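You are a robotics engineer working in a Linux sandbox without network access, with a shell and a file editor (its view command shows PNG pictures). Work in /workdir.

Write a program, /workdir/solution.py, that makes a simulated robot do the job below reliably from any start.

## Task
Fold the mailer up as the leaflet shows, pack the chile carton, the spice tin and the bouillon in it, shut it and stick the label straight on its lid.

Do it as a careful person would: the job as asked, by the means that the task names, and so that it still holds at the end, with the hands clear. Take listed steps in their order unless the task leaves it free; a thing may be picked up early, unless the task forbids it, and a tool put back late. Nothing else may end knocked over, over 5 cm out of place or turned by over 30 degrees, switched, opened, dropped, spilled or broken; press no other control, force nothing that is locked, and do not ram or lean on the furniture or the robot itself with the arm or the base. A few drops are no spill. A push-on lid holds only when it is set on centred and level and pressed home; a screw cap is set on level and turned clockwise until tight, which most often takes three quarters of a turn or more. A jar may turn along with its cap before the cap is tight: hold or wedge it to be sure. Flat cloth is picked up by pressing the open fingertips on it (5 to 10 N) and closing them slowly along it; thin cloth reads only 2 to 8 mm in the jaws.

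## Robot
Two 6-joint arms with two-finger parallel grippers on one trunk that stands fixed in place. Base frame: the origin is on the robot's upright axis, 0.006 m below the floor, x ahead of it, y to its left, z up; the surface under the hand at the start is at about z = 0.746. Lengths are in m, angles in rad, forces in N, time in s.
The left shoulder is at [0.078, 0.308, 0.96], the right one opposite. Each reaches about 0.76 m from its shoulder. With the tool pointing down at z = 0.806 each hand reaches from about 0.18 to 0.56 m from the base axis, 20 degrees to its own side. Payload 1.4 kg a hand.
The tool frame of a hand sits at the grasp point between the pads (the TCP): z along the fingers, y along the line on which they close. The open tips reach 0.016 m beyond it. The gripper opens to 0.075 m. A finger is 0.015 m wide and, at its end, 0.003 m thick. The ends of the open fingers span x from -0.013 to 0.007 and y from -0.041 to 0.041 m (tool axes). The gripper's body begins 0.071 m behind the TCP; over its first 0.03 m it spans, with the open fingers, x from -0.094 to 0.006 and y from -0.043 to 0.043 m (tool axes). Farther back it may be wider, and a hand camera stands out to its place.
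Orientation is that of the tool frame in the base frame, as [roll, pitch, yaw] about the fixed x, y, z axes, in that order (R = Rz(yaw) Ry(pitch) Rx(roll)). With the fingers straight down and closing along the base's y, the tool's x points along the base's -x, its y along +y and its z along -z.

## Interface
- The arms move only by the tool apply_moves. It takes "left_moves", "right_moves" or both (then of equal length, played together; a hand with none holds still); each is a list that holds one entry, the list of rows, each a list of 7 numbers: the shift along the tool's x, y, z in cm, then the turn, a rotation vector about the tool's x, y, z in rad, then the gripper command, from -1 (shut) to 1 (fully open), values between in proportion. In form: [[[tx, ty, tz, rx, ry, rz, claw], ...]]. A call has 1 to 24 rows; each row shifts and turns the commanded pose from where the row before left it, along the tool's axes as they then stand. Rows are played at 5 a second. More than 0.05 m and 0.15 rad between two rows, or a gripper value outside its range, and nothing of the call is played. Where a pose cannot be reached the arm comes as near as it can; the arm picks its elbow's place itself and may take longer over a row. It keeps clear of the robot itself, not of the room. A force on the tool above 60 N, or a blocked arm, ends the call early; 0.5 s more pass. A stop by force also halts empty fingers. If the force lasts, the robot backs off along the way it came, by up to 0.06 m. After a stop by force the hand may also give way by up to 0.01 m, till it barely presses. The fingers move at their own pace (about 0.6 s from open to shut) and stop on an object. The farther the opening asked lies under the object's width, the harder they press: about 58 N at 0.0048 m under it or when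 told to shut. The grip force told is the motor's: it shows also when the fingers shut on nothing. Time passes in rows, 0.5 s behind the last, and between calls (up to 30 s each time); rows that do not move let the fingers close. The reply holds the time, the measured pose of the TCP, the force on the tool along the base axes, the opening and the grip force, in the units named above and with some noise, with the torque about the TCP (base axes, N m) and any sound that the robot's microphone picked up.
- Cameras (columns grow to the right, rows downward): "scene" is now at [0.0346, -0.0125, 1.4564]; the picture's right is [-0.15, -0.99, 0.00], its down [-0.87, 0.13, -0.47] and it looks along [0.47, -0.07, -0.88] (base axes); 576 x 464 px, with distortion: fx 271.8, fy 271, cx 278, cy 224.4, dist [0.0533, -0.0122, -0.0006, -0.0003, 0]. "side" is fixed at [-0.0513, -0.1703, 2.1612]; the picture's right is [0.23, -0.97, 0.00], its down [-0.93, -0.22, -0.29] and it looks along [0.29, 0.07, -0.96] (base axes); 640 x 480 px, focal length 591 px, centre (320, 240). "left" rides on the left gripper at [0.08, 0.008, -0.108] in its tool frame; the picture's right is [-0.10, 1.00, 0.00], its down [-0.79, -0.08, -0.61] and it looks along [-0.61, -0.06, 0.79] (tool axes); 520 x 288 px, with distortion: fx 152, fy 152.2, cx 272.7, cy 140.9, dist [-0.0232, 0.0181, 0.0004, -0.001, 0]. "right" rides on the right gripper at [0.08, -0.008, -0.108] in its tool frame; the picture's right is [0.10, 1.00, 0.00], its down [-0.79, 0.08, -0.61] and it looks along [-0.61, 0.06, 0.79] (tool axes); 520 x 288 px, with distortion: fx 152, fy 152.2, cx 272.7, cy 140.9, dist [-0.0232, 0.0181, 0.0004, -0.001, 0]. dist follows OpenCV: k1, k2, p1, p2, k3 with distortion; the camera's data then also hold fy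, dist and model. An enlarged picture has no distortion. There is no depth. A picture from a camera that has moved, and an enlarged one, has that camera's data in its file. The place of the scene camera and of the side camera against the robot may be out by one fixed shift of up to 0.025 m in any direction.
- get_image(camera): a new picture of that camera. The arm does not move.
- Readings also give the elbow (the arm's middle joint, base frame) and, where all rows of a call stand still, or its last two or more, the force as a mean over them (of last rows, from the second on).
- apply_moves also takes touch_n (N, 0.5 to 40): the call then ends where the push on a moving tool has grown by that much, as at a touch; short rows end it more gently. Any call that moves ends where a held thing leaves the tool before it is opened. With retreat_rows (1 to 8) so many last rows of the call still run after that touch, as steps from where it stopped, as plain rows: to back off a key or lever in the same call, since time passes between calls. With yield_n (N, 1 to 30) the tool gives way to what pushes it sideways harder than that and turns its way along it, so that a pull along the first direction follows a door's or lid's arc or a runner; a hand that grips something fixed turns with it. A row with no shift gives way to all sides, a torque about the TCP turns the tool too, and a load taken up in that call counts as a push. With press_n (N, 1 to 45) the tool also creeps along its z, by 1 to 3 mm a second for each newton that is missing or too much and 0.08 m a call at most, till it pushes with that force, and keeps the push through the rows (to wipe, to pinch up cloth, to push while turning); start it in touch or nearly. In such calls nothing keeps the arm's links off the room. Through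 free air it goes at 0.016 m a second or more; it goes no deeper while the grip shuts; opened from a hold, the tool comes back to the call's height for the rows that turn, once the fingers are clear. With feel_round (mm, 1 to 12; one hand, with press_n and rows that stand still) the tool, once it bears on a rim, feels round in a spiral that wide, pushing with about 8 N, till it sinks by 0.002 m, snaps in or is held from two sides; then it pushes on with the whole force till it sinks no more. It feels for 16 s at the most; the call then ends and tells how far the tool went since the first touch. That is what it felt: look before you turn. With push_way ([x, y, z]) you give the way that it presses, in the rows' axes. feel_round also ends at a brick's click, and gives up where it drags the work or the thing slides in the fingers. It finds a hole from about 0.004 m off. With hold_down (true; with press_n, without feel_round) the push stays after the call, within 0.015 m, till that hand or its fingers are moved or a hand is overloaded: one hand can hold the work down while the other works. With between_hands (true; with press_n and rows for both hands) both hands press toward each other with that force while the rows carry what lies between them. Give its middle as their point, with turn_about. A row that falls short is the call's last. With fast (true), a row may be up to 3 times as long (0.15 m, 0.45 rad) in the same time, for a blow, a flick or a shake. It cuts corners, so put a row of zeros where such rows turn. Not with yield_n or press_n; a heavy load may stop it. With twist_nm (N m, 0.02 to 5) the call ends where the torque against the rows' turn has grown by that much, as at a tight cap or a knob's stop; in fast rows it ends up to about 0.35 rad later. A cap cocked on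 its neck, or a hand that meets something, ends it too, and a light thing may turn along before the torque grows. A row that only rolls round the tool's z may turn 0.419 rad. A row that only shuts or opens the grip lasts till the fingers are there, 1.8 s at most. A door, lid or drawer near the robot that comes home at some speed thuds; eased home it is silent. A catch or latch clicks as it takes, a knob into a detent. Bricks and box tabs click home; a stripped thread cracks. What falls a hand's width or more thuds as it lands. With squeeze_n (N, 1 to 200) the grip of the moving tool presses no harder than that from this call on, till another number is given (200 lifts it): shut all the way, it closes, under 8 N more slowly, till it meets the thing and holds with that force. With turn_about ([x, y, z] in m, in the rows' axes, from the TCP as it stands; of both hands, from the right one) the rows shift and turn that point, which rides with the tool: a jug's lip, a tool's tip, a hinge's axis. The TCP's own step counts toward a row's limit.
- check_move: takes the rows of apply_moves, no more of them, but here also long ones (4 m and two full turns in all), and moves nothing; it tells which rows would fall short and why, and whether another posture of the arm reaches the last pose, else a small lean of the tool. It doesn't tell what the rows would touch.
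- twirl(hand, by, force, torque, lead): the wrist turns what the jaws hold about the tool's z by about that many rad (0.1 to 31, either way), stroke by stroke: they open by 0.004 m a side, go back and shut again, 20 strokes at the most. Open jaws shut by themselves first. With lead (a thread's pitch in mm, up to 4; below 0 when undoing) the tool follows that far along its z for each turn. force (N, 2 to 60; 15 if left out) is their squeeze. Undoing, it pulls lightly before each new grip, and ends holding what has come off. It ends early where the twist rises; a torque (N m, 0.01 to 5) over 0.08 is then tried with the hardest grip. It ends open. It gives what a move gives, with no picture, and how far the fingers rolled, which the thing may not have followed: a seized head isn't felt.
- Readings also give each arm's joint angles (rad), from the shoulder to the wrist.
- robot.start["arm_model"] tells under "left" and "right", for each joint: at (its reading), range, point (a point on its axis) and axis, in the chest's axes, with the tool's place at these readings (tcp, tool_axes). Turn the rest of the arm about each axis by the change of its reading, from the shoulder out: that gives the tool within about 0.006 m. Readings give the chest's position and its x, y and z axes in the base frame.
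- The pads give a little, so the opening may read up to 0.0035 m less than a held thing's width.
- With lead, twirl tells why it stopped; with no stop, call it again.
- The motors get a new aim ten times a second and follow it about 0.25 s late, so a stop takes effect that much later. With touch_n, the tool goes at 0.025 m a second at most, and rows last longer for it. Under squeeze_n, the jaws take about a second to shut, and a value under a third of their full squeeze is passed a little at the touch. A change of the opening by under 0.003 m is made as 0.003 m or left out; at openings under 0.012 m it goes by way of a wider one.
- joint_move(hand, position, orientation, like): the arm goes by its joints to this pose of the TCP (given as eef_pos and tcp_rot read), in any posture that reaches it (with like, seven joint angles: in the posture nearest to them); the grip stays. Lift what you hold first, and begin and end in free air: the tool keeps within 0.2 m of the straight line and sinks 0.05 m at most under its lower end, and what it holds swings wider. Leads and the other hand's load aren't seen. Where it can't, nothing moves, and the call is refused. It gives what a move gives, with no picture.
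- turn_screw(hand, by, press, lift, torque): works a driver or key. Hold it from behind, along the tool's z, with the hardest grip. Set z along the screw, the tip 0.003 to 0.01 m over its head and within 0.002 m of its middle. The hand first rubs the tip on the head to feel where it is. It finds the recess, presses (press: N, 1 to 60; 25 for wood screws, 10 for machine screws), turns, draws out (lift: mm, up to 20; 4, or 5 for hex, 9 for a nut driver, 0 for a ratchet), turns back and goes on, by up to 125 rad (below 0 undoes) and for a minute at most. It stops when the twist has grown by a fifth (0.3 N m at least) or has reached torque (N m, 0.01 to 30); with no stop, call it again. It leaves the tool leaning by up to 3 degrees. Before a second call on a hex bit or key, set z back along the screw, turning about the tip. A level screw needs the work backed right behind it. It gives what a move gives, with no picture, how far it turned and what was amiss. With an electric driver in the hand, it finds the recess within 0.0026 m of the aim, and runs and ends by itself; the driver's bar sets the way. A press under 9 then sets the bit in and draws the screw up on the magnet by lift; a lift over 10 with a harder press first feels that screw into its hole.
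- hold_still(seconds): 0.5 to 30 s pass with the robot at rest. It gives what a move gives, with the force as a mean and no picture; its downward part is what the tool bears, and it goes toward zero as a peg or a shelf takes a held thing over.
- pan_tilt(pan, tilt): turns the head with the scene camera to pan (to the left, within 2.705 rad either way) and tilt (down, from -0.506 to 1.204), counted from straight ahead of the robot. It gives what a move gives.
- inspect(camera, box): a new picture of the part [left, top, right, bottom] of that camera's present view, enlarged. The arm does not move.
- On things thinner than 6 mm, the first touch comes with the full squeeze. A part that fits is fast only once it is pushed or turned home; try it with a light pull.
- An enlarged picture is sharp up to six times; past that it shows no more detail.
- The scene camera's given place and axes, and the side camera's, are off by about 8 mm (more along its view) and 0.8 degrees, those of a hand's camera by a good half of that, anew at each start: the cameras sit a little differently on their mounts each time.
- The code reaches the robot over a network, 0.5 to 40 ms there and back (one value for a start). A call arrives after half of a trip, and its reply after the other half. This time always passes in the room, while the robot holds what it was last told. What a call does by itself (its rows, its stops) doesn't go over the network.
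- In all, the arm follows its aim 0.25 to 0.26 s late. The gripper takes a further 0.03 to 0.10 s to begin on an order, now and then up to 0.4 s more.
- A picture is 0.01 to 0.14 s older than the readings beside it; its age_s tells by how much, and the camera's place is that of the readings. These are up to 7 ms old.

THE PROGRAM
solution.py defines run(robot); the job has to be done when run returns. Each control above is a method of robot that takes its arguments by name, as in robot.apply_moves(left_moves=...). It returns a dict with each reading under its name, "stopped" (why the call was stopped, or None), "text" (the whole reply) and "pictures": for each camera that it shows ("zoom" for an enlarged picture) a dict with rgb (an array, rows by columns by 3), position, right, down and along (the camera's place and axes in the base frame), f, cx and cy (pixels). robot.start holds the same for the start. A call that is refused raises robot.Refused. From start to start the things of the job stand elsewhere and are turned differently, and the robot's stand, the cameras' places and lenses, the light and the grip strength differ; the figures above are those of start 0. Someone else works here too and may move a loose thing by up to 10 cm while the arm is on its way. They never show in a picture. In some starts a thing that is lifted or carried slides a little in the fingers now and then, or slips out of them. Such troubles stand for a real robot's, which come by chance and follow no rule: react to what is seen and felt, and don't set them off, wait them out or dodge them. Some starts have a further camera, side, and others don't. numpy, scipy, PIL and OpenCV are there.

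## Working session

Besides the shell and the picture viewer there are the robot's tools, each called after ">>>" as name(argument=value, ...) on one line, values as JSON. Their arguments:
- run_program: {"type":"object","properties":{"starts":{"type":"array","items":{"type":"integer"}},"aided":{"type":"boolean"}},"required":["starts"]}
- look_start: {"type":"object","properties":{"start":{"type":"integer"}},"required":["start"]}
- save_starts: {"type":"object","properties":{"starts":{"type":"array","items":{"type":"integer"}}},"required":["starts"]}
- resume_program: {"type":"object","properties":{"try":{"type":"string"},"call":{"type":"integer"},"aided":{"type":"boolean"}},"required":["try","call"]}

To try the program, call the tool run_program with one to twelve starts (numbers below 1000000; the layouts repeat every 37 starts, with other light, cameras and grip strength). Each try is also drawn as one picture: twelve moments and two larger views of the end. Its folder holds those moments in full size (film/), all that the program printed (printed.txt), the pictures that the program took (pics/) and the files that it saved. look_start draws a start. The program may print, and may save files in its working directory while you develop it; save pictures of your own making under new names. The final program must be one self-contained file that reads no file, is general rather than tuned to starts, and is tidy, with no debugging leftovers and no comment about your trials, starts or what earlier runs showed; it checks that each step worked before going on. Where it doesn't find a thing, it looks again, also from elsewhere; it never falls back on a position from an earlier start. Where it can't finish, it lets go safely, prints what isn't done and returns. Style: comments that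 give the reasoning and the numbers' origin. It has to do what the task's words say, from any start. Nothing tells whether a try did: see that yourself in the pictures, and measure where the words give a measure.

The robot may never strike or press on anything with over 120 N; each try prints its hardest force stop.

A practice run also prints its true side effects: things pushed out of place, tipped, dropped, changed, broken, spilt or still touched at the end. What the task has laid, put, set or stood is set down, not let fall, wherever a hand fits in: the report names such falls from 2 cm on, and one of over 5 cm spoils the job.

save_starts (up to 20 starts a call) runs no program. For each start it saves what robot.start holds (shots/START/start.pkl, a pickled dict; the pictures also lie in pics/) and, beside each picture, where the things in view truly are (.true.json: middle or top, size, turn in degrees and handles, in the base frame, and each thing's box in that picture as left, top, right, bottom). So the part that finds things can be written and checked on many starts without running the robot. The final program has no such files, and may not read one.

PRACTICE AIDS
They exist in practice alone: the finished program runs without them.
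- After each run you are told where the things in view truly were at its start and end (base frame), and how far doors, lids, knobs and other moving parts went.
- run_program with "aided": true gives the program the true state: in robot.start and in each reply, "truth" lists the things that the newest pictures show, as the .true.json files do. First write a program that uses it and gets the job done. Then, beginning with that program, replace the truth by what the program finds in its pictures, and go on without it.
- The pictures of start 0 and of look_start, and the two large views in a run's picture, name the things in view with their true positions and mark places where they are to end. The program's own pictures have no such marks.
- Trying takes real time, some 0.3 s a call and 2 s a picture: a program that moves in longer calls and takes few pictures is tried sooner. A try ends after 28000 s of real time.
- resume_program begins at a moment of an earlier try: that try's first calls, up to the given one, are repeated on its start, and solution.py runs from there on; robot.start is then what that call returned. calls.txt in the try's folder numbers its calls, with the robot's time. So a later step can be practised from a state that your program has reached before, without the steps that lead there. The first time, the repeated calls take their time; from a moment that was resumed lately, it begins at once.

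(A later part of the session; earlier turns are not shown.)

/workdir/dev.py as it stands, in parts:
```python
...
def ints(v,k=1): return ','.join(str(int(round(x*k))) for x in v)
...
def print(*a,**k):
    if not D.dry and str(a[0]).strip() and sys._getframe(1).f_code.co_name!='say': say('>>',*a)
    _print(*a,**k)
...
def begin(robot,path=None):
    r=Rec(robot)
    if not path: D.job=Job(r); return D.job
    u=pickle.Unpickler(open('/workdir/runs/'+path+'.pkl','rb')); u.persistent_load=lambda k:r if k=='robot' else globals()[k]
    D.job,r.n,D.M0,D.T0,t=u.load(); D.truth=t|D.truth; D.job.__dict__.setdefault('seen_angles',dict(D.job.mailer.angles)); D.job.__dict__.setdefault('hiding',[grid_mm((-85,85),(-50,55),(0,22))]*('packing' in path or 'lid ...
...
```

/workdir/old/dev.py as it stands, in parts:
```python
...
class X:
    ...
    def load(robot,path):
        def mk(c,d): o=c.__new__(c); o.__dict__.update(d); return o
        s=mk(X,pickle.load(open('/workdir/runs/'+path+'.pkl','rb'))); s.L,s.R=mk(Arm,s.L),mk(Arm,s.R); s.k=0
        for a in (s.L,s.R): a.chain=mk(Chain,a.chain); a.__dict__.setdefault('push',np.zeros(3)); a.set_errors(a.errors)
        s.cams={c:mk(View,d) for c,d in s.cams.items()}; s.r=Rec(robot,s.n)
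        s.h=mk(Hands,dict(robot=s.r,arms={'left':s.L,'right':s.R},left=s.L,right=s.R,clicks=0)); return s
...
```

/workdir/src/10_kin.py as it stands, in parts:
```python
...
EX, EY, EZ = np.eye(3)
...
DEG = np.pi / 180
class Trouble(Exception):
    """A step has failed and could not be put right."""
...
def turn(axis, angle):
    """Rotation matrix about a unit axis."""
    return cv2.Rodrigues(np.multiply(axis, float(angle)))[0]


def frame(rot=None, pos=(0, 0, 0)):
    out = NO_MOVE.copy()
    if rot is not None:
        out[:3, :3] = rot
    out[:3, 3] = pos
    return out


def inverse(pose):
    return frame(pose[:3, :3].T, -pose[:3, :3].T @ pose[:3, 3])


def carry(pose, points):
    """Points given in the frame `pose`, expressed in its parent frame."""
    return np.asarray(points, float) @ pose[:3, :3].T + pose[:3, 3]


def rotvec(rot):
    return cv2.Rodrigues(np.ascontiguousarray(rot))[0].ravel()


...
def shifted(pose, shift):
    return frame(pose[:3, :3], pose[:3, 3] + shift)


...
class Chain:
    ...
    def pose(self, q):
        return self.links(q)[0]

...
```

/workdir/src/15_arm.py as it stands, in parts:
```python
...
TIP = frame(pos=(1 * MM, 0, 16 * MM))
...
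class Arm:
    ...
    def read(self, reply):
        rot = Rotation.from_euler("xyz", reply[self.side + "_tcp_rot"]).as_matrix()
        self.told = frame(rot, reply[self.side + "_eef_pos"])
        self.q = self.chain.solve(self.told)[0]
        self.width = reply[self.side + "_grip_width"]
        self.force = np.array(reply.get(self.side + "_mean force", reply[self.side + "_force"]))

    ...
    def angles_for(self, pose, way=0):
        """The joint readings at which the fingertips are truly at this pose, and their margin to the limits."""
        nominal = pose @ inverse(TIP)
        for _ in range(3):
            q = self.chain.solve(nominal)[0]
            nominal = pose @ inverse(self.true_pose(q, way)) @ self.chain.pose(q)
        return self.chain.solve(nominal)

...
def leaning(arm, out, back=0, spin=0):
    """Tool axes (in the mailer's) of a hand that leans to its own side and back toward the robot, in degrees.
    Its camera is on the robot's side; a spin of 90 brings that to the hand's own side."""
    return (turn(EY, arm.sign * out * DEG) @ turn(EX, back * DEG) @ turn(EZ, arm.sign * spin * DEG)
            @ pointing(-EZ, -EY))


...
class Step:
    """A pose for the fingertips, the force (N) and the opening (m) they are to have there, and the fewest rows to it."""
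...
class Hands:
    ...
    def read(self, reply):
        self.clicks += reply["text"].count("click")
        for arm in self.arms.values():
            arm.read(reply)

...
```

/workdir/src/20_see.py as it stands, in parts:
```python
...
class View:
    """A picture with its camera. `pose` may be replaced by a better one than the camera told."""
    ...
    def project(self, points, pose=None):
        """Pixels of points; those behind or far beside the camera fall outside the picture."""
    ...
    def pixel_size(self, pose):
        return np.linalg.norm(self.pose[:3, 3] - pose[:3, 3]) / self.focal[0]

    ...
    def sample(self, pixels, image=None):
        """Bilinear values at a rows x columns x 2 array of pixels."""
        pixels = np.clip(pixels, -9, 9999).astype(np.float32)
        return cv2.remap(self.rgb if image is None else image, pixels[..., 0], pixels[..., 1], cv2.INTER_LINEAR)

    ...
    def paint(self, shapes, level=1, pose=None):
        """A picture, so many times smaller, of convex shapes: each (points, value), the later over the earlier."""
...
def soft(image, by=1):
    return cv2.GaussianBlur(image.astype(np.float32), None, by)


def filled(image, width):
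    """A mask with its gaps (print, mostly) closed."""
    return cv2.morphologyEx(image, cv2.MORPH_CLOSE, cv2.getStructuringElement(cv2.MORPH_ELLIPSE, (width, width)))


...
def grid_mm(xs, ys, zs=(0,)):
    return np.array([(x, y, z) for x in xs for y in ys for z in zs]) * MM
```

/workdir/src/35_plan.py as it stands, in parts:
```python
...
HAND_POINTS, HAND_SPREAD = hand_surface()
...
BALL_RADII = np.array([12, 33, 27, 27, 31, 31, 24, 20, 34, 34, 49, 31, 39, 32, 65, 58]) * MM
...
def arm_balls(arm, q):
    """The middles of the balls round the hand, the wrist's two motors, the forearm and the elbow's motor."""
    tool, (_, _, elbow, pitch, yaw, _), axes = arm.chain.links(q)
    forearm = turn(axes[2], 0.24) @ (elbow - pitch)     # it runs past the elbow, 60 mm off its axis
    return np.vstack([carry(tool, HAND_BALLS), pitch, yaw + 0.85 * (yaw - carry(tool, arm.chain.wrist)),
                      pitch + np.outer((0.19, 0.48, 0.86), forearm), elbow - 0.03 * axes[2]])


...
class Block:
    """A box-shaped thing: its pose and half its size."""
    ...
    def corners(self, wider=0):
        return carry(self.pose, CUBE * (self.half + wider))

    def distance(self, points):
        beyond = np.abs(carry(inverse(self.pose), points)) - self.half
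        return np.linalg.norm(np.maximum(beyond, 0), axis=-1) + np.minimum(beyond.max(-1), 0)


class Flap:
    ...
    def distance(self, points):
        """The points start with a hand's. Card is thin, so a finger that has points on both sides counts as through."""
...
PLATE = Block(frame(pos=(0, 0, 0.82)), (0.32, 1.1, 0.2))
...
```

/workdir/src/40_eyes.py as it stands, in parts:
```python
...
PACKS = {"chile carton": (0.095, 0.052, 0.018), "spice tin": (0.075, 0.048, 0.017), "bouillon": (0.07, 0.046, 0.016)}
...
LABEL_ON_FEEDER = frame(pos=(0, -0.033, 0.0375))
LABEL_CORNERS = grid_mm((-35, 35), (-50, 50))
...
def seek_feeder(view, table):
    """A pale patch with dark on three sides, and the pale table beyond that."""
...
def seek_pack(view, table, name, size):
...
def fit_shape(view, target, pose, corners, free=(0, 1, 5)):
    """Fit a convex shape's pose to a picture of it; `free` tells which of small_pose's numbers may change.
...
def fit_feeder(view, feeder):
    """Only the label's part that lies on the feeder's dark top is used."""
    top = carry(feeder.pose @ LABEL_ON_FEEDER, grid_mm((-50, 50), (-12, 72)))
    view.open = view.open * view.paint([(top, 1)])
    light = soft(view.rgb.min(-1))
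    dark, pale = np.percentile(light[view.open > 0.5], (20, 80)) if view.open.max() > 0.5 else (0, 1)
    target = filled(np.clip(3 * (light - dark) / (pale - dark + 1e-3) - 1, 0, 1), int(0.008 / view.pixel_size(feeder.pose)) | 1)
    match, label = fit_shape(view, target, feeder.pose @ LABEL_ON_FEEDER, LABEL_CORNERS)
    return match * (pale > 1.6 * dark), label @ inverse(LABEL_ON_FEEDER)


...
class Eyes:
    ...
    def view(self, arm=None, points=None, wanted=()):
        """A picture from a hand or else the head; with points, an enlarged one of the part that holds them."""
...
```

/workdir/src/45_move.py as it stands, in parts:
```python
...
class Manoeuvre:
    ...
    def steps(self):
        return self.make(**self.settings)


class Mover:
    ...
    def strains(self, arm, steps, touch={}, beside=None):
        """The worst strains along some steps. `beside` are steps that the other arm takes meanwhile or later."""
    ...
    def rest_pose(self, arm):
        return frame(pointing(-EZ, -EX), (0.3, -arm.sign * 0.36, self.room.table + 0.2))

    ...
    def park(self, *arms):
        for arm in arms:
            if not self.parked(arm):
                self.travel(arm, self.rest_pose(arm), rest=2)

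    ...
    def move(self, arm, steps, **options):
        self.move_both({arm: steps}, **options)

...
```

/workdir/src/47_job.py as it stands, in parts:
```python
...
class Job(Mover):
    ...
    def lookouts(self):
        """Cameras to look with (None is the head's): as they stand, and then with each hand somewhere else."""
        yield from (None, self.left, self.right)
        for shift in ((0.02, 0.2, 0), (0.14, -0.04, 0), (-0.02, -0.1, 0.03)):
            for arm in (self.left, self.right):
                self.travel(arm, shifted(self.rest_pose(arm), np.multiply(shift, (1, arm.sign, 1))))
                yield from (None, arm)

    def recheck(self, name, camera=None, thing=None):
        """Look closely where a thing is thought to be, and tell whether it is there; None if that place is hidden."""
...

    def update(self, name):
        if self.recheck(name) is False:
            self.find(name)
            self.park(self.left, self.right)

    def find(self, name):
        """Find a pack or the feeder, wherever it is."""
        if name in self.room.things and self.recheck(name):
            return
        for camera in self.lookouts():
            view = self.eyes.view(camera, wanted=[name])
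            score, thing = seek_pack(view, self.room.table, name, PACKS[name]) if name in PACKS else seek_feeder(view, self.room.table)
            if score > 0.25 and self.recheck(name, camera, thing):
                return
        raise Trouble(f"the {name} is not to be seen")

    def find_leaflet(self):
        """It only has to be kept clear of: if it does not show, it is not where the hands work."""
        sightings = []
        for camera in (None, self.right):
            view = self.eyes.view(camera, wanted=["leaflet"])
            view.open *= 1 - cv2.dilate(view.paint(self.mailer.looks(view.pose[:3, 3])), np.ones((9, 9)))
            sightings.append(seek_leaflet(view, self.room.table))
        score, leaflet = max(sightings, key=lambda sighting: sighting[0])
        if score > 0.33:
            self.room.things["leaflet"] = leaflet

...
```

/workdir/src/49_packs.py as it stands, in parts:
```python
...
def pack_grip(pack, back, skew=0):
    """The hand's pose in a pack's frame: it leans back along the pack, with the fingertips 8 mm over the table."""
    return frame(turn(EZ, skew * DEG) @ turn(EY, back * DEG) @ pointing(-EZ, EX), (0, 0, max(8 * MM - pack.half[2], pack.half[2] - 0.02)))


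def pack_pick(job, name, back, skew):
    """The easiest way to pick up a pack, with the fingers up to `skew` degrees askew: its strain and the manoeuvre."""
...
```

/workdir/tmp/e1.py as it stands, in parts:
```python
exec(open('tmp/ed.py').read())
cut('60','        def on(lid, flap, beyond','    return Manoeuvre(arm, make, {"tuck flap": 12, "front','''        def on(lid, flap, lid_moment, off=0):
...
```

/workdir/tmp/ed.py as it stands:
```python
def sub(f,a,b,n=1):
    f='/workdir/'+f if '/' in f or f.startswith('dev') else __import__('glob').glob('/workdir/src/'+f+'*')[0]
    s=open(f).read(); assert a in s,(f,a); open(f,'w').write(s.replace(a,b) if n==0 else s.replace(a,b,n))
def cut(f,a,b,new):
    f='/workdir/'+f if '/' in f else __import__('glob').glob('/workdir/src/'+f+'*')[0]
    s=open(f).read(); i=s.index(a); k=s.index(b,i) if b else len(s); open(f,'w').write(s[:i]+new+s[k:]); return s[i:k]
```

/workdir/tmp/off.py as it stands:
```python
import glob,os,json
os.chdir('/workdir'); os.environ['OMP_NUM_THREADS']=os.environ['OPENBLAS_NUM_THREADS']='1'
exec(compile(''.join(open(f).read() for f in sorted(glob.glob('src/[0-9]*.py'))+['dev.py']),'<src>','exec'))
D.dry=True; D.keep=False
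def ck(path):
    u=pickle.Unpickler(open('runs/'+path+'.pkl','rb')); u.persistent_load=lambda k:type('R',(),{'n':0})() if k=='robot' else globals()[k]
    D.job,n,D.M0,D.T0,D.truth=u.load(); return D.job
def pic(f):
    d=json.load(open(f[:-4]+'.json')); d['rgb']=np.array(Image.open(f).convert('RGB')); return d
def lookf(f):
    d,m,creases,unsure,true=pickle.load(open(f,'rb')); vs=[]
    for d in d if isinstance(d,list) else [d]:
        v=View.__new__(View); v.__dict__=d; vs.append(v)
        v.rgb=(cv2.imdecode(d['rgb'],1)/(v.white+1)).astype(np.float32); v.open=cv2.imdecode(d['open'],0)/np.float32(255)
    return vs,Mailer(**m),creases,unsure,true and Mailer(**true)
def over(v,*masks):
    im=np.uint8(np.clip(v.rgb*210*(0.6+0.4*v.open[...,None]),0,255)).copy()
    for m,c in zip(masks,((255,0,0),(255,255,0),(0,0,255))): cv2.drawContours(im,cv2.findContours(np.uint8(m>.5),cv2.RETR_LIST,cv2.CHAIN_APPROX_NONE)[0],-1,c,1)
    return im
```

```bash
cd /workdir && cat > tmp/t8.py <<'E'
exec(open('tmp/off.py').read())
def say(*a,**k): pass
def ff(view,feeder):
    top = carry(feeder.pose @ LABEL_ON_FEEDER, grid_mm((-50, 50), (-12, 72)))
    view.open = view.open * view.paint([(top, 1)])
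    light = soft(view.rgb.min(-1))
    dark, pale = np.percentile(light[view.open > 0.5], (20, 80)) if view.open.max() > 0.5 else (0, 1)
    raw=np.clip(3 * (light - dark) / (pale - dark + 1e-3) - 1, 0, 1)
    target = filled(raw, int(0.008 / view.pixel_size(feeder.pose)) | 1)
    match, label = fit_shape(view, target, feeder.pose @ LABEL_ON_FEEDER, LABEL_CORNERS)
    return f'{match:.2f}/{np.sum(view.open*(target-raw))/(np.sum(view.open*target)+1):.2f}'
for r in sorted(glob.glob('runs/072_*')):
    j=ck(r[5:]+'/getting_ready'); o=[]; F=j.room.things['label feeder']; last=None
    for f in sorted(glob.glob(r+'/pics/*.png')):
        if 'zoom' not in f: last=f; continue
        d=json.load(open(f[:-4]+'.json')); head=d['position'][2]>1.3
        v=View(pic(f),j.eyes.whole['scene' if head else 'right'].white)
        if head: v.pose=j.eyes.fix@v.told
        c=v.project(F.corners(.03)); near=lambda c:np.abs([c.min(0)/v.size,c.max(0)/v.size-1]).max()<.25
        if near(c):
            if len(o)<6 or not head: o.append(('H' if head else 'h')+ff(v,F))
        elif last and int(f.split('/')[-1][:3])==int(last.split('/')[-1][:3])+1:
            s,G=seek_feeder(View(pic(last)),j.room.table)
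            if near(v.project(G.corners(.03))): o.append(f'[{np.linalg.norm((G.pose-F.pose)[:2,3])*100:.0f}cm]'+ff(v,G))
    print(r[9:],*o)
E
timeout 500 python3 tmp/t8.py
```

```text
start1 H0.99/0.03 H0.98/0.03 H0.98/0.03 H0.98/0.03 H0.94/0.04 H0.94/0.04
start11 H0.99/0.04 H0.98/0.04 H0.99/0.04 H0.99/0.04 H0.99/0.04 H0.98/0.04
start13 h0.90/0.11 H0.50/0.16 h0.88/0.11 H0.53/0.13 H0.41/0.10 H0.44/0.11 h0.90/0.11
start2 H1.00/0.03 H1.00/0.03 H1.00/0.03 H1.00/0.03 H1.00/0.03 H0.99/0.03
start3 [42cm]0.74/0.03 [42cm]0.76/0.04 h0.97/0.03 H0.70/0.04 H0.85/0.05 H0.67/0.03
start4 h0.76/0.00 H0.71/0.09 H0.76/0.09 H0.74/0.12 H0.71/0.09 H0.71/0.09 h0.76/0.00
start5 H0.93/0.05 H0.94/0.04 H0.94/0.04 H0.94/0.04 H0.97/0.04 H0.95/0.04
start7 [42cm]0.74/0.05 [41cm]0.73/0.04 H0.57/0.34 H0.58/0.36 [41cm]0.72/0.04 H0.58/0.35 [40cm]0.80/0.05 [77cm]0.99/0.04
start8 H0.99/0.03 H0.98/0.03 H0.99/0.03 H0.99/0.03 H0.99/0.03 H0.99/0.03
start9 H0.99/0.04 H0.99/0.04 H0.99/0.04 H0.99/0.04 H0.99/0.04 H0.99/0.04
```

```bash
cd /workdir && python3 - <<'E'
exec(open('tmp/ed.py').read())
sub('40','''    return match * (pale > 1.6 * dark), label @ inverse(LABEL_ON_FEEDER)''','''    rims = np.array([grid_mm((-43,), (0, 20, 40)), grid_mm((43,), (0, 20, 40)), grid_mm((-20, 0, 20), (60,))])
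    framed = view.sample(view.project(carry(label, rims)), target).mean(1).max() < 0.4      # unlike a corner of the table
    return match * (framed and pale > 1.6 * dark), label @ inverse(LABEL_ON_FEEDER)''')
cut('47','    def update(self','    def find_leaflet','''    def update(self, name):
        """Find a thing anew unless the first camera that shows its place shows it there."""
        sightings = (self.recheck(name, camera) for camera in (None, self.right, self.left))
        if name not in self.room.things or not next((found for found in sightings if found is not None), True):
            self.find(name)
            self.park(self.left, self.right)

    def find(self, name):
        """Find a pack or the feeder, wherever it is."""
        if name in self.room.things and self.recheck(name):
            return
        for camera in self.lookouts():
            view = self.eyes.view(camera, wanted=[name])
            score, thing = seek_pack(view, self.room.table, name, PACKS[name]) if name in PACKS else seek_feeder(view, self.room.table)
            if score > 0.25 and self.recheck(name, camera, thing) and (camera is None or self.recheck(name) is not False):
                return
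        raise Trouble(f"the {name} is not to be seen")

''')
s=open('tmp/t8.py').read(); a=s.index("    top = carry"); b=s.index("for r in sorted")
open('tmp/t8.py','w').write(s[:a]+"    return f'{fit_feeder(view,feeder)[0]:.2f}'\n"+s[b:])
E
timeout 500 python3 tmp/t8.py; cat src/49_packs.py
```

```text
start1 H0.99 H0.98 H0.98 H0.98 H0.94 H0.94
start11 H0.99 H0.98 H0.99 H0.99 H0.99 H0.98
start13 h0.00 H0.00 h0.00 H0.00 H0.00 H0.00 h0.90
start2 H1.00 H1.00 H1.00 H1.00 H1.00 H0.99
start3 [42cm]0.00 [42cm]0.00 h0.97 H0.70 H0.85 H0.67
start4 h0.76 H0.00 H0.00 H0.00 H0.00 H0.00 h0.76
start5 H0.93 H0.94 H0.94 H0.94 H0.97 H0.95
start7 [42cm]0.74 [41cm]0.73 H0.00 H0.00 [41cm]0.72 H0.00 [40cm]0.00 [77cm]0.99
start8 H0.99 H0.98 H0.99 H0.99 H0.99 H0.99
start9 H0.99 H0.99 H0.99 H0.99 H0.99 H0.99
# -------------------------------------------------------- handling the packs

def pack_grip(pack, back, skew=0):
    """The hand's pose in a pack's frame: it leans back along the pack, with the fingertips 8 mm over the table."""
    return frame(turn(EZ, skew * DEG) @ turn(EY, back * DEG) @ pointing(-EZ, EX), (0, 0, max(8 * MM - pack.half[2], pack.half[2] - 0.02)))


def pack_pick(job, name, back, skew):
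    """The easiest way to pick up a pack, with the fingers up to `skew` degrees askew: its strain and the manoeuvre."""
    pack = job.room.things[name]

    def pick(arm, end):
        def make(back, skew):
            at = pack.pose @ pack_grip(pack, back, end + skew)
            return [Step(shifted(at, 0.045 * EZ), opening=0.075), Step(at, rows=4), Step(shifted(at, 0.025 * EZ), rows=3)]

        return Manoeuvre(arm, make, {name: 40}, back=back, skew=(0, -skew, skew))

    return job.easiest(pick(arm, end) for arm in (job.left, job.right) for end in (0, 180))


@contextmanager
def picked_up(job, name, pick):
    """Take a pack, and give the hand's pose against it. After trouble on the way it is put back, if it is still held."""
    arm, pack = pick.arm, job.room.things[name]
    above, at, lifted = pick.steps()
    job.travel(arm, above.pose, above.opening, rest=2)
    job.hands.settle(arm, within=1.5 * MM)
    if job.has_moved(name, arm):
        raise Trouble(f"the {name} has moved")
    job.move(arm, [at])
    job.grip(arm, 9)
    if abs(arm.width - 2 * pack.half[1]) > 0.008:
        raise Trouble(f"the fingers have missed the {name}")
    del job.room.things[name]
    try:
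        job.move(arm, [lifted])
        arm.load = carry(inverse(at.pose) @ pack.pose, np.sign(BALL) * (pack.half + 6 * MM))
        yield pack_grip(pack, **pick.settings)
    except Trouble:
        job.hands.move({arm: Step(arm.goal, rows=5)})
        if arm.claw == -1 and arm.width > 0.035 and arm.pose[2, 3] > at.pose[2, 3] + 0.01:
            job.travel(arm, above.pose)
            job.move(arm, [at])
        raise
    finally:
        arm.load = NO_LOAD


def bare_table(job, arm):
    """A test for points: do all lie on bare table? That is as pale as it is round the mailer; the floor is darker."""
    def test(points):
        return np.any([view.sample(view.project(points)[None], light) > 0.8 for view, light in seen], axis=0).all()

    seen = []
    for view in (job.eyes.view(), job.eyes.view(arm)):
        light = soft(view.rgb.min(-1)) * view.open
        around = view.sample(view.project(carry(job.mailer.pose, EDGE_POINTS + 0.03 * EDGE_NORMALS))[None], light)
        seen.append((view, light / max(np.percentile(around, 80), 0.75)))
    return test


def is_handy(job, arm, name, pose):
    return sum(job.strains(arm, [Step(shifted(pose, 0.045 * EZ), opening=0.075), Step(pose)], {name: 200}).values()) < 4


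def free_spots(job, name, arm, keep_out):
    """Poses on the table for a pack from which an arm can pack it, the nearest first."""
    pack, is_bare = job.room.things[name], bare_table(job, arm)
    others = np.vstack([keep_out, *(carry(thing.pose, np.sign(BALL) * (thing.half + 0.02))
                                    for other, thing in job.room.things.items() if other != name)]) * (1, 1, 0)
    places = [(*(arm.chain.points[0, :2] + polar(reach, heading)), (heading + 180 + askew) * DEG)
              for heading, reach, askew in product(range(-60, 61, 5), np.arange(0.28, 0.57, 0.02), (0, -30, 30))]
    for place in sorted(places, key=lambda place: np.linalg.norm(place[:2] - pack.pose[:2, 3])):
        spot = Block(on_table(*place, job.room.table + pack.half[2]), 2 * pack.half)
        if (spot.distance(others + spot.pose[2, 3] * EZ).min() > 0.022 and is_bare(carry(spot.pose, CUBE[::2] * pack.half))
                and is_handy(job, arm, name, spot.pose @ pack_grip(pack, 29))):
            yield spot.pose


def shove(job, name):
    """Push a pack that no hand can take toward the middle of a hand's reach, with the shut fingers."""
    pack = job.room.things[name]

    def push(arm):
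        radial = (pack.pose[:3, 3] - arm.chain.points[0]) * (1, 1, 0)
        wanted = 0.38 * unit(unit(radial) + 0.5 * EX) - radial
        # Pushed square on the middle of a side, it goes straight.
        way, half = max(((sign * pack.pose[:3, i], pack.half[i]) for i in (0, 1) for sign in (1, -1)), key=lambda side: side[0] @ wanted)

        def make(out, back, spin):
            rot, behind = turn(EZ, -np.pi / 2) @ leaning(arm, out, back, spin), pack.pose[:3, 3] - half * way + (0.009 - pack.half[2]) * EZ
            return [Step(frame(rot, behind + along * way + up * EZ), None, 0, rows) for along, up, rows in (
                (-0.03, 0.04, 1), (-0.03, 0, 4), (0.06, 0, 12), (0.04, 0.04, 3))]

        return Manoeuvre(arm, make, {name: 200}, out=(0, -60, 60), back=(0, -50, 62), spin=(0, -120, 120))

    job.perform(job.easiest(push(arm) for arm in (job.left, job.right))[1])


def set_aside(job, name, keep_out):
    """Move a pack to where it is clear of some points and handy for packing; or at least toward that."""
    pack = job.room.things[name]
    strain, pick = pack_pick(job, name, (15, -30, 45), 18)
    if strain > 12:
        return shove(job, name)
    arm, grip = pick.arm, pack_grip(pack, **pick.settings)
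    ways = (spot @ frame(turn(EZ, end)) @ grip for spot in free_spots(job, name, arm, keep_out) for end in (0, np.pi))
    down = next((pose for pose in ways if is_handy(job, arm, name, pose)), None)
    if down is None:
        raise Trouble(f"there is no free place for the {name}")
    with picked_up(job, name, pick):
        job.travel(arm, shifted(down, 0.025 * EZ))
        job.move(arm, [Step(shifted(down, -MM * EZ), rows=5)])
    job.room.things[name] = Block(down @ inverse(grip), 2 * pack.half)
    job.withdraw(arm)


# Where each pack is to lie (mm along the mailer's x): side by side, a fingertip apart, and 10 mm clear of where
# the lid's wings come down.
PACK_PLACES = {"chile carton": -53, "spice tin": 2, "bouillon": 56}


def pack_lowering(job, arm, name, size, grip):
    def make(lean):
        def at(x, z):
            """The fingers are thick at the height of the rim: beside a wall they lean away from it."""
            tilt = -np.sign(x) * lean * DEG
            middle = (x * MM, 3 * MM, z * MM + (CARD + size[2] + size[1] * abs(tilt)) / 2)
            return job.mailer.pose @ frame(turn(EY, tilt) @ turn(EZ, -np.pi / 2), middle) @ grip

        x = PACK_PLACES[name]
        aside = 9 * (abs(x) < 20)
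        return [Step(at(0.5 * x + aside, 80)), Step(at(0.9 * x + aside, 30)), Step(at(x + aside, 3), rows=3),
                Step(at(x, -1), rows=3), Step(at(x, -1), opening=size[1] + 0.005, rows=3),
                Step(at(0.9 * x, 24), rows=3), Step(at(0.5 * x, 90))]

    return Manoeuvre(arm, make, dict.fromkeys(PACKS, 60), lean=(0, 0, 16))


def put_in(job, name):
    # The hand leans back, or the fingers' slanting edge would meet the open lid.
    strain, pick = pack_pick(job, name, (29, 26, 46), 6)
    if strain > 12:
        return set_aside(job, name, around(job.mailer.corners(), 0.04))
    arm, size = pick.arm, 2 * job.room.things[name].half
    with picked_up(job, name, pick) as grip:
        job.travel(arm, job.steps_for(pack_lowering(job, arm, name, size, grip))[0].pose, rest=2)
        job.look()
        # It may have slid between the fingers on the way.
        match, held = fit_pack(job.eyes.view(arm), name, Block(arm.pose @ inverse(grip), size), free=(0, 4))
        if match > 0.7:
            grip = shifted(grip, -(grip @ inverse(arm.pose) @ held)[0, 3] * EX)
        steps = job.steps_for(pack_lowering(job, arm, name, size, grip))
        job.move(arm, steps[:2])
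        job.hands.settle(arm, within=1.5 * MM)
        job.move(arm, steps[2:4])
    job.move(arm, steps[4:5])
    arm.holding, job.room.things[name] = False, Block(steps[3].pose @ inverse(grip), size)
    job.room.things[name].pose[:3, :3] = turn(EZ, place_of(job.mailer.pose)[2] - np.pi / 2)
    job.move(arm, steps[5:], rest=0)


def is_packed(job, name):
    """Whether a pack lies on the floor, clear of the lid's wings and of its tuck flap."""
    job.find(name)
    x, y, _ = carry(inverse(job.mailer.pose), job.room.things[name].corners()).T / MM
    return np.abs(x).max() < 88 and -62 < y.min() and y.max() < 68 and abs(x.mean() - PACK_PLACES[name]) < 15


def packing(job):
    making_room(job)
    for name in PACKS:
        insist(job, f"pack the {name}", lambda: is_packed(job, name), lambda: put_in(job, name), tries=7)
    job.hiding = [carry(inverse(job.mailer.pose), job.room.things.pop(name).corners(3 * MM)) for name in PACKS]
```

```bash
cd /workdir && W=170 ./lg 5 427 575 | grep -v "travel |\s*$\|recheck\| look " | head -50; echo; W=150 ./lg 7 268 293 | grep -v "travel |\s*$" | head -16
```

```text
== sides call 427 t821 cpu103
easiest l pack_pick 26,6 plate:1 reach:6
!! 437 picked_up left hand out of reach, approached as far as the arm can: row 1 (row 1: the arm would meet the robot's body; short by 0.003 m and 0.0 rad)
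438 picked_up l-219,-154,42 e0,2,0 f1,0,1 |
>> While trying to pack the chile carton: out of reach.
439 insist l-219,-154,72 e0,7,1 f1,0,-2 |
easiest l pack_pick 26,6 plate:6 reach:6
!! 451 picked_up left hand out of reach, approached as far as the arm can: row 2 (row 2: the arm would meet the robot's body; short by 0.009 m and 0.0 rad)
452 picked_up l-219,-155,35 e-1,-1,-1 f0,1,-1 |
>> While trying to pack the chile carton: out of reach.
453 insist l-219,-155,65 e-1,6,1 f0,1,-2 |
easiest l pack_pick 26,6 plate:11 reach:6
466 picked_up l-220,-150,7 e0,-5,-2 f0,0,1 |
467 picked_up l-220,-150,7 e0,-6,-3 f0,0,1 w51.6/9 | CAR227,245,752/-122/0
468 picked_up l-220,-150,32 e-1,1,0 f0,0,-2 w51.6/10 | CAR234,246,780/-122/1
469 set_aside travel | CAR344,276,778/-152/2
470 set_aside l-247,-43,6 e-1,-3,-1 f0,0,1 w51.6/10 | CAR337,275,752/-154/1
471 set_aside l-247,-43,91 e-2,2,1 f1,0,0 | CAR338,275,752/-154/0
482 picked_up l-248,-42,7 e-2,-4,-3 f0,0,1 |
483 picked_up l-248,-42,7 e-2,-5,-4 f-1,0,1 w51.2/9 | CAR337,277,752/-154/0
484 picked_up l-248,-42,32 e-1,0,1 f0,0,-2 w51.2/9 | CAR341,276,783/-154/1
plan l pack_lowering lean=16 | lid:12 tuck:11 Lw:3 (1s)
!! 485 put_in heard: thud stopped in row 11 (left hand): the held thing left the tool; the commanded pose is now the measured one
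487 put_in l-191,13,273 e0,0,0 f0,0,1 | MAI387,28,744/-88/0 CAR426,222,752/-86/180
488 picked_up l-191,13,273 e0,1,0 f1,0,0 |
>> While trying to pack the chile carton: stopped in row 11 (left hand): the held thing left the tool; the commanded pose is now the measured one.
489 insist l-191,13,358 e2,4,1 f-2,-1,-2 |
500 picked_up l-193,45,7 e-1,-1,-2 f0,0,1 |
501 picked_up l-193,45,7 e-1,-1,-2 f0,0,1 w52.0/6 | CAR425,221,752/-85/180
502 picked_up l-193,45,32 e-2,1,0 f0,0,-2 w52.0/7 | CAR426,221,779/-85/180
504 put_in travel | CAR385,52,840/2/164
508 put_in l-48,2,47 e-2,-1,-2 f0,0,0 w52.0/6 | CAR386,77,791/2/164
511 put_in l-53,2,16 e1,1,1 f0,0,1 w52.0/5 | CAR388,79,764/2/165
512 put_in l-53,2,16 e1,1,1 f0,0,1 | CAR388,81,755/3/180
513 put_in l-27,2,107 e5,5,4 f-1,1,0 |
514 insist l-27,2,137 e1,2,5 f1,0,-1 |
526 picked_up l-300,116,6 e-2,0,1 f0,0,1 |
527 picked_up l-300,116,6 e-2,0,1 f0,0,1 w47.6/8 | TIN495,330,751/-174/0
528 picked_up l-300,116,31 e-3,0,1 f0,0,-2 w47.6/8 | TIN495,331,776/-174/0
plan l pack_lowering lean=0 | lid:12 tuck:11 (1s)
!! 529 put_in heard: thud stopped in row 16 (left hand): the held thing left the tool; the commanded pose is now the measured one
531 put_in l-291,-65,202 e-1,0,0 f0,-1,0 | TIN309,392,751/132/0
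532 picked_up l-291,-65,202 e-1,0,0 f0,0,0 |
>> While trying to pack the spice tin: stopped in row 16 (left hand): the held thing left the tool; the commanded pose is now the measured one.
533 insist l-291,-65,287 e1,11,-3 f0,-2,-1 |
543 picked_up l-366,-68,6 e2,-3,-3 f0,0,1 |
544 picked_up l-366,-68,6 e2,-2,-3 f0,0,1 w47.6/10 | TIN305,389,751/133/0
545 picked_up l-366,-68,31 e0,-1,0 f0,0,-2 w47.6/10 | TIN306,389,780/133/0
plan l pack_lowering lean=0 | lid:12 tuck:11 (1s)
547 put_in travel | TIN382,18,834/-179/2

271 look 0.97 -0.4,2.1/-0.4
272 recheck chile carton None True 0.99 err 0,-1,1/-0
280 recheck chile carton left True 0.99 err 0,0,1/-1
281 picked_up l-392,-186,7 e6,-8,-4 f-1,-2,5 |
282 picked_up l-392,-186,7 e4,-3,-4 f-1,0,2 w58.5/7 | CAR310,290,740/141/0
!! 283 picked_up stopped in row 4 (left hand): the held thing left the tool; the commanded pose is now the measured one
285 picked_up l-392,-183,33 e0,0,0 f0,0,1 | CAR315,292,740/138/0
286 picked_up l-392,-183,33 e0,0,0 f0,0,0 |
>> While trying to move the chile carton out of the way: stopped in row 4 (left hand): the held thing left the tool; the commanded pose is now the mea
287 insist l-392,-183,118 e-2,5,3 f0,-1,-1 |
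292 look 0.97 -0.3,2.0/-0.4
FAIL KeyError('chile carton') clear:1835 insist:1377 is_clear:1830 update:1315 recheck:1299
```

```bash
cd /workdir && W=190 ./lg 5 556 640 | grep -v "travel |\s*$\|recheck\| look \|insist" | head -22; echo; W=150 ./lg 7 246 268 | grep -v "travel |\s*$" | head -12;  W=150 ./lg 11 440 456 | grep -v "travel |\s*$" | head; cat > tmp/t9.py <<'E'
exec(open('tmp/off.py').read())
def say(*a,**k): pass
for r,name,args in (('072_start7/front_wall','chile carton',((15,-30,45),18)),('072_start5/sides','chile carton',((29,26,46),6)),('072_start5/sides','bouillon',((15,-30,45),18))):
    j=ck(r); c,m=pack_pick(j,name,*args); S=m.steps(); a=m.arm
    print(name,round(c,1),ints(m.settings.values()),{k:round(v) for k,v in j.strains(a,S,m.touch).items() if v>.5})
    for s in S[:2]:
        q=a.angles_for(s.pose)[0]; B=arm_balls(a,q); print(ints(q,1/DEG),'|',ints(PLATE.distance(B)-BALL_RADII,1000),'|',ints(B[6],1000),ints(B[10],1000),ints(B[15],1000))
print(ints(a.chain.limits.ravel(),1/DEG),a.chain.points[:2])
E
python3 tmp/t9.py
```

```text
556 put_in l2,4,8 e0,0,-1 f3,2,-1 | CAR388,86,755/1/180 TIN388,26,754/-179/0
557 put_in l1,4,99 e4,5,4 f0,-1,-1 |
easiest r pack_pick 42,2 plate:18
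!! 567 picked_up right hand out of reach, approached as far as the arm can: row 14 (row 14: the arm would meet the robot's body; short by 0.004 m and 0.035 rad)
568 picked_up r404,-190,52 e0,1,0 f0,0,0 |
>> While trying to pack the bouillon: out of reach.
easiest r pack_pick 42,2 plate:24
easiest r pack_pick -30,-4 plate:6
!! 577 picked_up right hand out of reach, approached as far as the arm can: row 14 (row 14: the arm would meet the robot's body; short by 0.005 m and 0.052 rad)
578 picked_up r404,-189,52 e0,1,0 f0,0,0 |
>> While trying to pack the bouillon: out of reach.
easiest r pack_pick 42,2 plate:29
easiest r pack_pick -30,-5 plate:11
!! 587 picked_up right hand out of reach, approached as far as the arm can: row 14 (row 14: the arm would meet the robot's body; short by 0.004 m and 0.035 rad)
588 picked_up r404,-190,51 e1,2,0 f1,0,2 |
>> While trying to pack the bouillon: out of reach.
easiest r pack_pick 41,0 plate:35
easiest r pack_pick -30,-7 plate:17
easiest r shove 13,-47,-92 plate:38
plan r shove.<locals>.push out=13 back=-47 spin=-92 | plate:38 (1s)
travel strain shove r 0,42,42
!! 595 shove right hand out of reach, approached as far as the arm can: row 16 (row 16: the arm would meet the robot's body; short by 0.004 m and 0.035 rad)

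246 recheck bouillon None True 0.97 err 1,1,1/0
247 recheck chile carton None True 0.99 err 0,-1,1/0
248 recheck label feeder None False 0.61
249 recheck label feeder None False 0.58
252 recheck label feeder left False 0.77
254 recheck label feeder right True 0.97 err 3,-5,0/0
255 recheck spice tin None True 0.89 err 1,2,0/1
place 41,-2,-88
256 recheck chile carton None True 0.99 err 0,-1,1/0
263 recheck chile carton left True 0.99 err 0,-1,1/0
264 picked_up l-392,-187,7 e2,-2,-4 f0,0,1 |
265 picked_up l-392,-187,7 e3,-2,-4 f0,0,1 w63.4/10 | CAR310,293,740/145/0
443 recheck spice tin None True 0.98 err 0,-1,-1/0
444 recheck bouillon None True 0.99 err 1,0,1/0
445 picked_up travel | FEE769,-375,783/-74/0
449 recheck bouillon right True 0.98 err 1,-2,1/0
450 picked_up r450,97,7 e2,1,2 f0,0,1 |
451 picked_up r450,97,7 e2,1,1 f0,0,1 w44.5/11 | BOU550,-427,753/-12/0
!! 452 picked_up stopped in row 5 (right hand): the held thing left the tool; the commanded pose is now the measured one
454 picked_up r450,98,32 e1,0,1 f0,0,0 | BOU549,-427,753/-11/0
455 picked_up r450,98,32 e1,0,1 f0,0,0 |
>> While trying to pack the bouillon: stopped in row 5 (right hand): the held thing left the tool; the commanded pose is now the measured one.
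chile carton 0 -11,-18 {}
-17,6,149,22,79,116 | 138,97,52,80,92,116,170,141,73,76,97,146,131,190,238,244 | 353,259,937 259,359,1027 115,285,1222
-17,18,151,7,79,116 | 138,96,51,79,91,115,168,140,72,67,67,141,102,164,216,233 | 352,259,893 258,359,982 166,300,1211
chile carton 7.0 26,6 {'plate': 1, 'reach': 6}
6,0,147,44,65,-113 | 59,37,48,14,68,39,108,91,52,79,118,136,149,204,248,246 | 292,366,883 263,278,1052 77,268,1224
6,11,151,29,65,-113 | 59,37,47,13,67,39,107,91,47,59,85,129,119,179,229,241 | 291,366,837 263,278,1007 125,263,1219
bouillon 0 -21,0 {}
5,6,151,33,108,-65 | 38,30,37,73,18,48,31,37,47,60,92,127,127,187,236,245 | 202,-412,956 258,-282,1022 109,-326,1223
5,18,153,18,108,-65 | 38,30,37,73,18,48,18,36,46,53,64,126,99,162,215,233 | 202,-412,911 258,-282,977 166,-320,1211
-148,173,-88,118,2,175,-88,88,2,178,-118,118 [[ 0.0601 -0.3     0.9191]
 [ 0.0801 -0.3     0.96  ]]
```

```bash
cd /workdir && cat > tmp/t9.py <<'E'
exec(open('tmp/off.py').read())
def say(*a,**k): pass
j=ck('072_start5/sides')
for name,a,back,skews in (('chile carton',j.left,26,(6,186)),('bouillon',j.right,-21,(0,180)),('bouillon',j.right,-30,(-4,176))):
  P=j.room.things[name]
  for sk in skews:
    for up in (.045,.03,0):
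        T=shifted(P.pose@pack_grip(P,back,sk),up*EZ); q,mg=a.angles_for(T)
        if mg<0: continue
        N=a.chain.pose(q)@TIP; H=carry(N,HAND_POINTS+.075*HAND_SPREAD); B=arm_balls(a,q); thin=Block(frame(pos=(0,0,.91)),(.32,1.1,.02))
        sh=Block(frame(pos=(.06,-a.sign*.3,.95)),(.12,.2,.1)); d=thin.distance(H); k=d.argmin()
        print(name[:3],sk,up,ints(q,1/DEG),'pts',round(d[k]*1000),ints(HAND_POINTS[k],1000),ints(H[k],1000),'balls',round((thin.distance(B)-BALL_RADII).min()*1000),'shoulder',round(sh.distance(H).min()*1000))
E
python3 tmp/t9.py; grep -h "robot's body" runs/0[5-7]*/log.txt | cut -c1-50 | awk '{print $3,$4}' | sort | uniq -c
```

```text
chi 6 0.045 6,0,147,44,65,-113 pts -8 -94,-25,-76 152,225,908 balls 14 shoulder 30
chi 6 0.03 6,3,148,39,65,-113 pts 7 -94,-25,-76 151,225,893 balls 14 shoulder 32
chi 6 0 6,11,151,29,65,-113 pts 16 -95,-44,-117 176,233,899 balls 25 shoulder 49
chi 186 0.045 31,-6,152,36,115,94 pts -8 68,28,-155 146,141,908 balls -10 shoulder 45
chi 186 0.03 31,-3,153,31,115,94 pts 7 68,28,-155 146,141,893 balls 3 shoulder 47
chi 186 0 31,6,156,20,115,94 pts 35 -38,44,-117 182,248,873 balls 23 shoulder 64
bou 0 0.045 -56,14,141,41,74,51 pts 2 -9,-44,-117 162,-415,903 balls -4 shoulder 43
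bou 0 0.03 -56,18,141,37,74,51 pts 9 5,-44,-117 166,-403,894 balls -5 shoulder 46
bou 0 0 -56,25,142,29,74,51 pts 36 5,-44,-117 166,-403,864 balls -9 shoulder 58
bou 180 0.045 5,6,151,33,109,-64 pts 18 85,28,-116 172,-411,933 balls 22 shoulder 49
bou 180 0.03 5,10,152,28,109,-64 pts 9 102,28,-116 167,-426,925 balls 23 shoulder 53
bou 180 0 6,19,153,18,109,-64 pts 9 102,28,-116 167,-426,895 balls 18 shoulder 53
bou -4 0.045 -61,21,138,44,68,48 pts -1 5,-44,-117 159,-415,903 balls -17 shoulder 42
bou -4 0.03 -61,25,138,40,68,48 pts 12 5,-44,-117 159,-416,888 balls -24 shoulder 44
bou -4 0 -61,32,138,33,68,48 pts 30 68,-28,-155 189,-392,922 balls -22 shoulder 59
bou 176 0.045 10,16,146,37,115,-53 pts 26 68,28,-116 184,-373,930 balls 32 shoulder 53
bou 176 0.03 10,20,146,33,115,-53 pts 18 102,28,-116 173,-401,933 balls 32 shoulder 53
bou 176 0 10,28,147,24,115,-53 pts 13 102,28,-116 173,-401,903 balls 26 shoulder 53
      1 pick_up right
      2 picked_up left
      3 picked_up right
      4 shove right
      2 squeeze left
```

```bash
cd /workdir && cat > exp/pl.py <<'E'
def run(robot):
    j=begin(robot); j.hands.move({a:Step(j.rest_pose(a),opening=0) for a in (j.left,j.right)},by_joints=True)
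    rnd=np.random.default_rng(0); out=[]; thin=Block(frame(pos=(0,0,.91)),(.32,1.1,.02))
    while len(out)<900:
        a=j.right if len(out)%2 else j.left
        T=frame(turn(EZ,-np.pi/2)@leaning(a,rnd.uniform(-45,45),rnd.uniform(-50,35),rnd.uniform(-150,150)),(rnd.uniform(.1,.3),-a.sign*rnd.uniform(-.05,.62),rnd.uniform(.745,.83)))
        q,m=a.angles_for(T); g=(thin.distance(arm_balls(a,q))-BALL_RADII).min()
        if m<.05 or not -.005<g<.055: continue
        S=inverse(a.command)@a.chain.pose(q); c=float(rnd.choice([-1,1]))
        t=robot.check_move(**{a.side+'_moves':[[[*map(float,100*S[:3,3]),*map(float,rotvec(S[:3,:3])),c]]]})['text']
        out.append((a.side,q,c,t))
    pickle.dump(out,open('plate.pkl','wb')); print(' '*3000)
E
./mk exp/pl.py
```

```text
(no output)
```

>>> run_program(starts=[31], aided=true)

```text
start 31: the program ran to its end; ended at 27 s after 901 calls; force stops 0; side effects: none; picture: runs/073_start31/film.png
truly, at the start (base frame, m): mailer middle [0.431, -0.006, 0.738], turned -78.0 degrees; chile carton middle [0.421, 0.431, 0.745], turned -58.0 degrees; mailer inside top [0.435, -0.005, 0.739], turned -78.0 degrees; spice tin middle [0.374, 0.313, 0.745], turned -20.0 degrees; bouillon middle [0.228, -0.37, 0.744], turned -90.0 degrees; label middle [0.389, -0.405, 0.811], turned -94.0 degrees; mailer right front ear middle [0.362, -0.152, 0.738], turned to -0.0 degrees (shut 90.0, open 0.0); mailer right outer wall middle [0.458, -0.138, 0.738], turned to 0.0 degrees (shut 90.0, open 0.0); mailer right wall top middle [0.465, -0.172, 0.738], turned to 0.0 degrees (shut 90.0, open 0.0); mailer right inner wall middle [0.472, -0.206, 0.738], turned to 0.0 degrees (shut 90.0, open 0.0); mailer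 front wall middle [0.335, -0.025, 0.738], turned to 0.0 degrees (shut 90.0, open 0.0); mailer left front ear middle [0.31, 0.102, 0.738], turned to -0.0 degrees (shut 90.0, open 0.0); mailer left wall top middle [0.397, 0.161, 0.738], turned to 0.0 degrees (shut 90.0, open 0.0); mailer left inner wall middle [0.39, 0.194, 0.738], turned to 0.0 degrees (shut 90.0, open 0.0); mailer left outer wall middle [0.404, 0.126, 0.738], turned to 0.0 degrees (shut 90.0, open 0.0); mailer right back ear middle [0.552, -0.114, 0.738], turned to 0.0 degrees (shut 90.0, open 0.0)
truly, at the end (base frame, m): mailer middle [0.431, -0.006, 0.738], turned -78.0 degrees; chile carton middle [0.421, 0.431, 0.745], turned -58.0 degrees; mailer inside top [0.435, -0.005, 0.739], turned -78.0 degrees; spice tin middle [0.374, 0.313, 0.745], turned -20.0 degrees; bouillon middle [0.228, -0.37, 0.744], turned -90.0 degrees; label middle [0.389, -0.405, 0.811], turned -94.0 degrees; label feeder middle [0.422, -0.408, 0.774], turned -94.0 degrees; mailer left inner wall middle [0.39, 0.194, 0.738], turned to 0.0 degrees (shut 90.0, open 0.0); mailer left wall top middle [0.397, 0.161, 0.738], turned to 0.0 degrees (shut 90.0, open 0.0); mailer right front ear middle [0.362, -0.152, 0.738], turned to -0.0 degrees (shut 90.0, open 0.0); mailer right inner wall middle [0.472, -0.206, 0.738], turned to 0.0 degrees (shut 90.0, open 0.0); mailer left outer wall middle [0.404, 0.126, 0.738], turned to 0.0 degrees (shut 90.0, open 0.0); mailer left front ear middle [0.31, 0.102, 0.738], turned to -0.0 degrees (shut 90.0, open 0.0); mailer right wall top middle [0.465, -0.172, 0.738], turned to 0.0 degrees (shut 90.0, open 0.0); mailer right outer wall middle [0.458, -0.138, 0.738], turned to 0.0 degrees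 (shut 90.0, open 0.0); mailer left back ear middle [0.5, 0.141, 0.738], turned to 0.0 degrees (shut 90.0, open 0.0)
truly, parts that move: mailer right front ear turns from 90 (shut) to 0 (open) degrees: -0 at the start, -0 to -0 on the way, -0 at the end; mailer right outer wall turns from 90 (shut) to 0 (open) degrees: 0 at the start, 0 to 0 on the way, 0 at the end; mailer right wall top turns from 90 (shut) to 0 (open) degrees: 0 at the start, 0 to 0 on the way, 0 at the end; mailer right inner wall turns from 90 (shut) to 0 (open) degrees: 0 at the start, 0 to 0 on the way, 0 at the end; mailer front wall turns from 90 (shut) to 0 (open) degrees: 0 at the start, 0 to 0 on the way, 0 at the end; mailer left front ear turns from 90 (shut) to 0 (open) degrees: -0 at the start, -0 to -0 on the way, -0 at the end; mailer left wall top turns from 90 (shut) to 0 (open) degrees: 0 at the start, 0 to 0 on the way, 0 at the end; mailer left inner wall turns from 90 (shut) to 0 (open) degrees: 0 at the start, 0 to 0 on the way, 0 at the end
```

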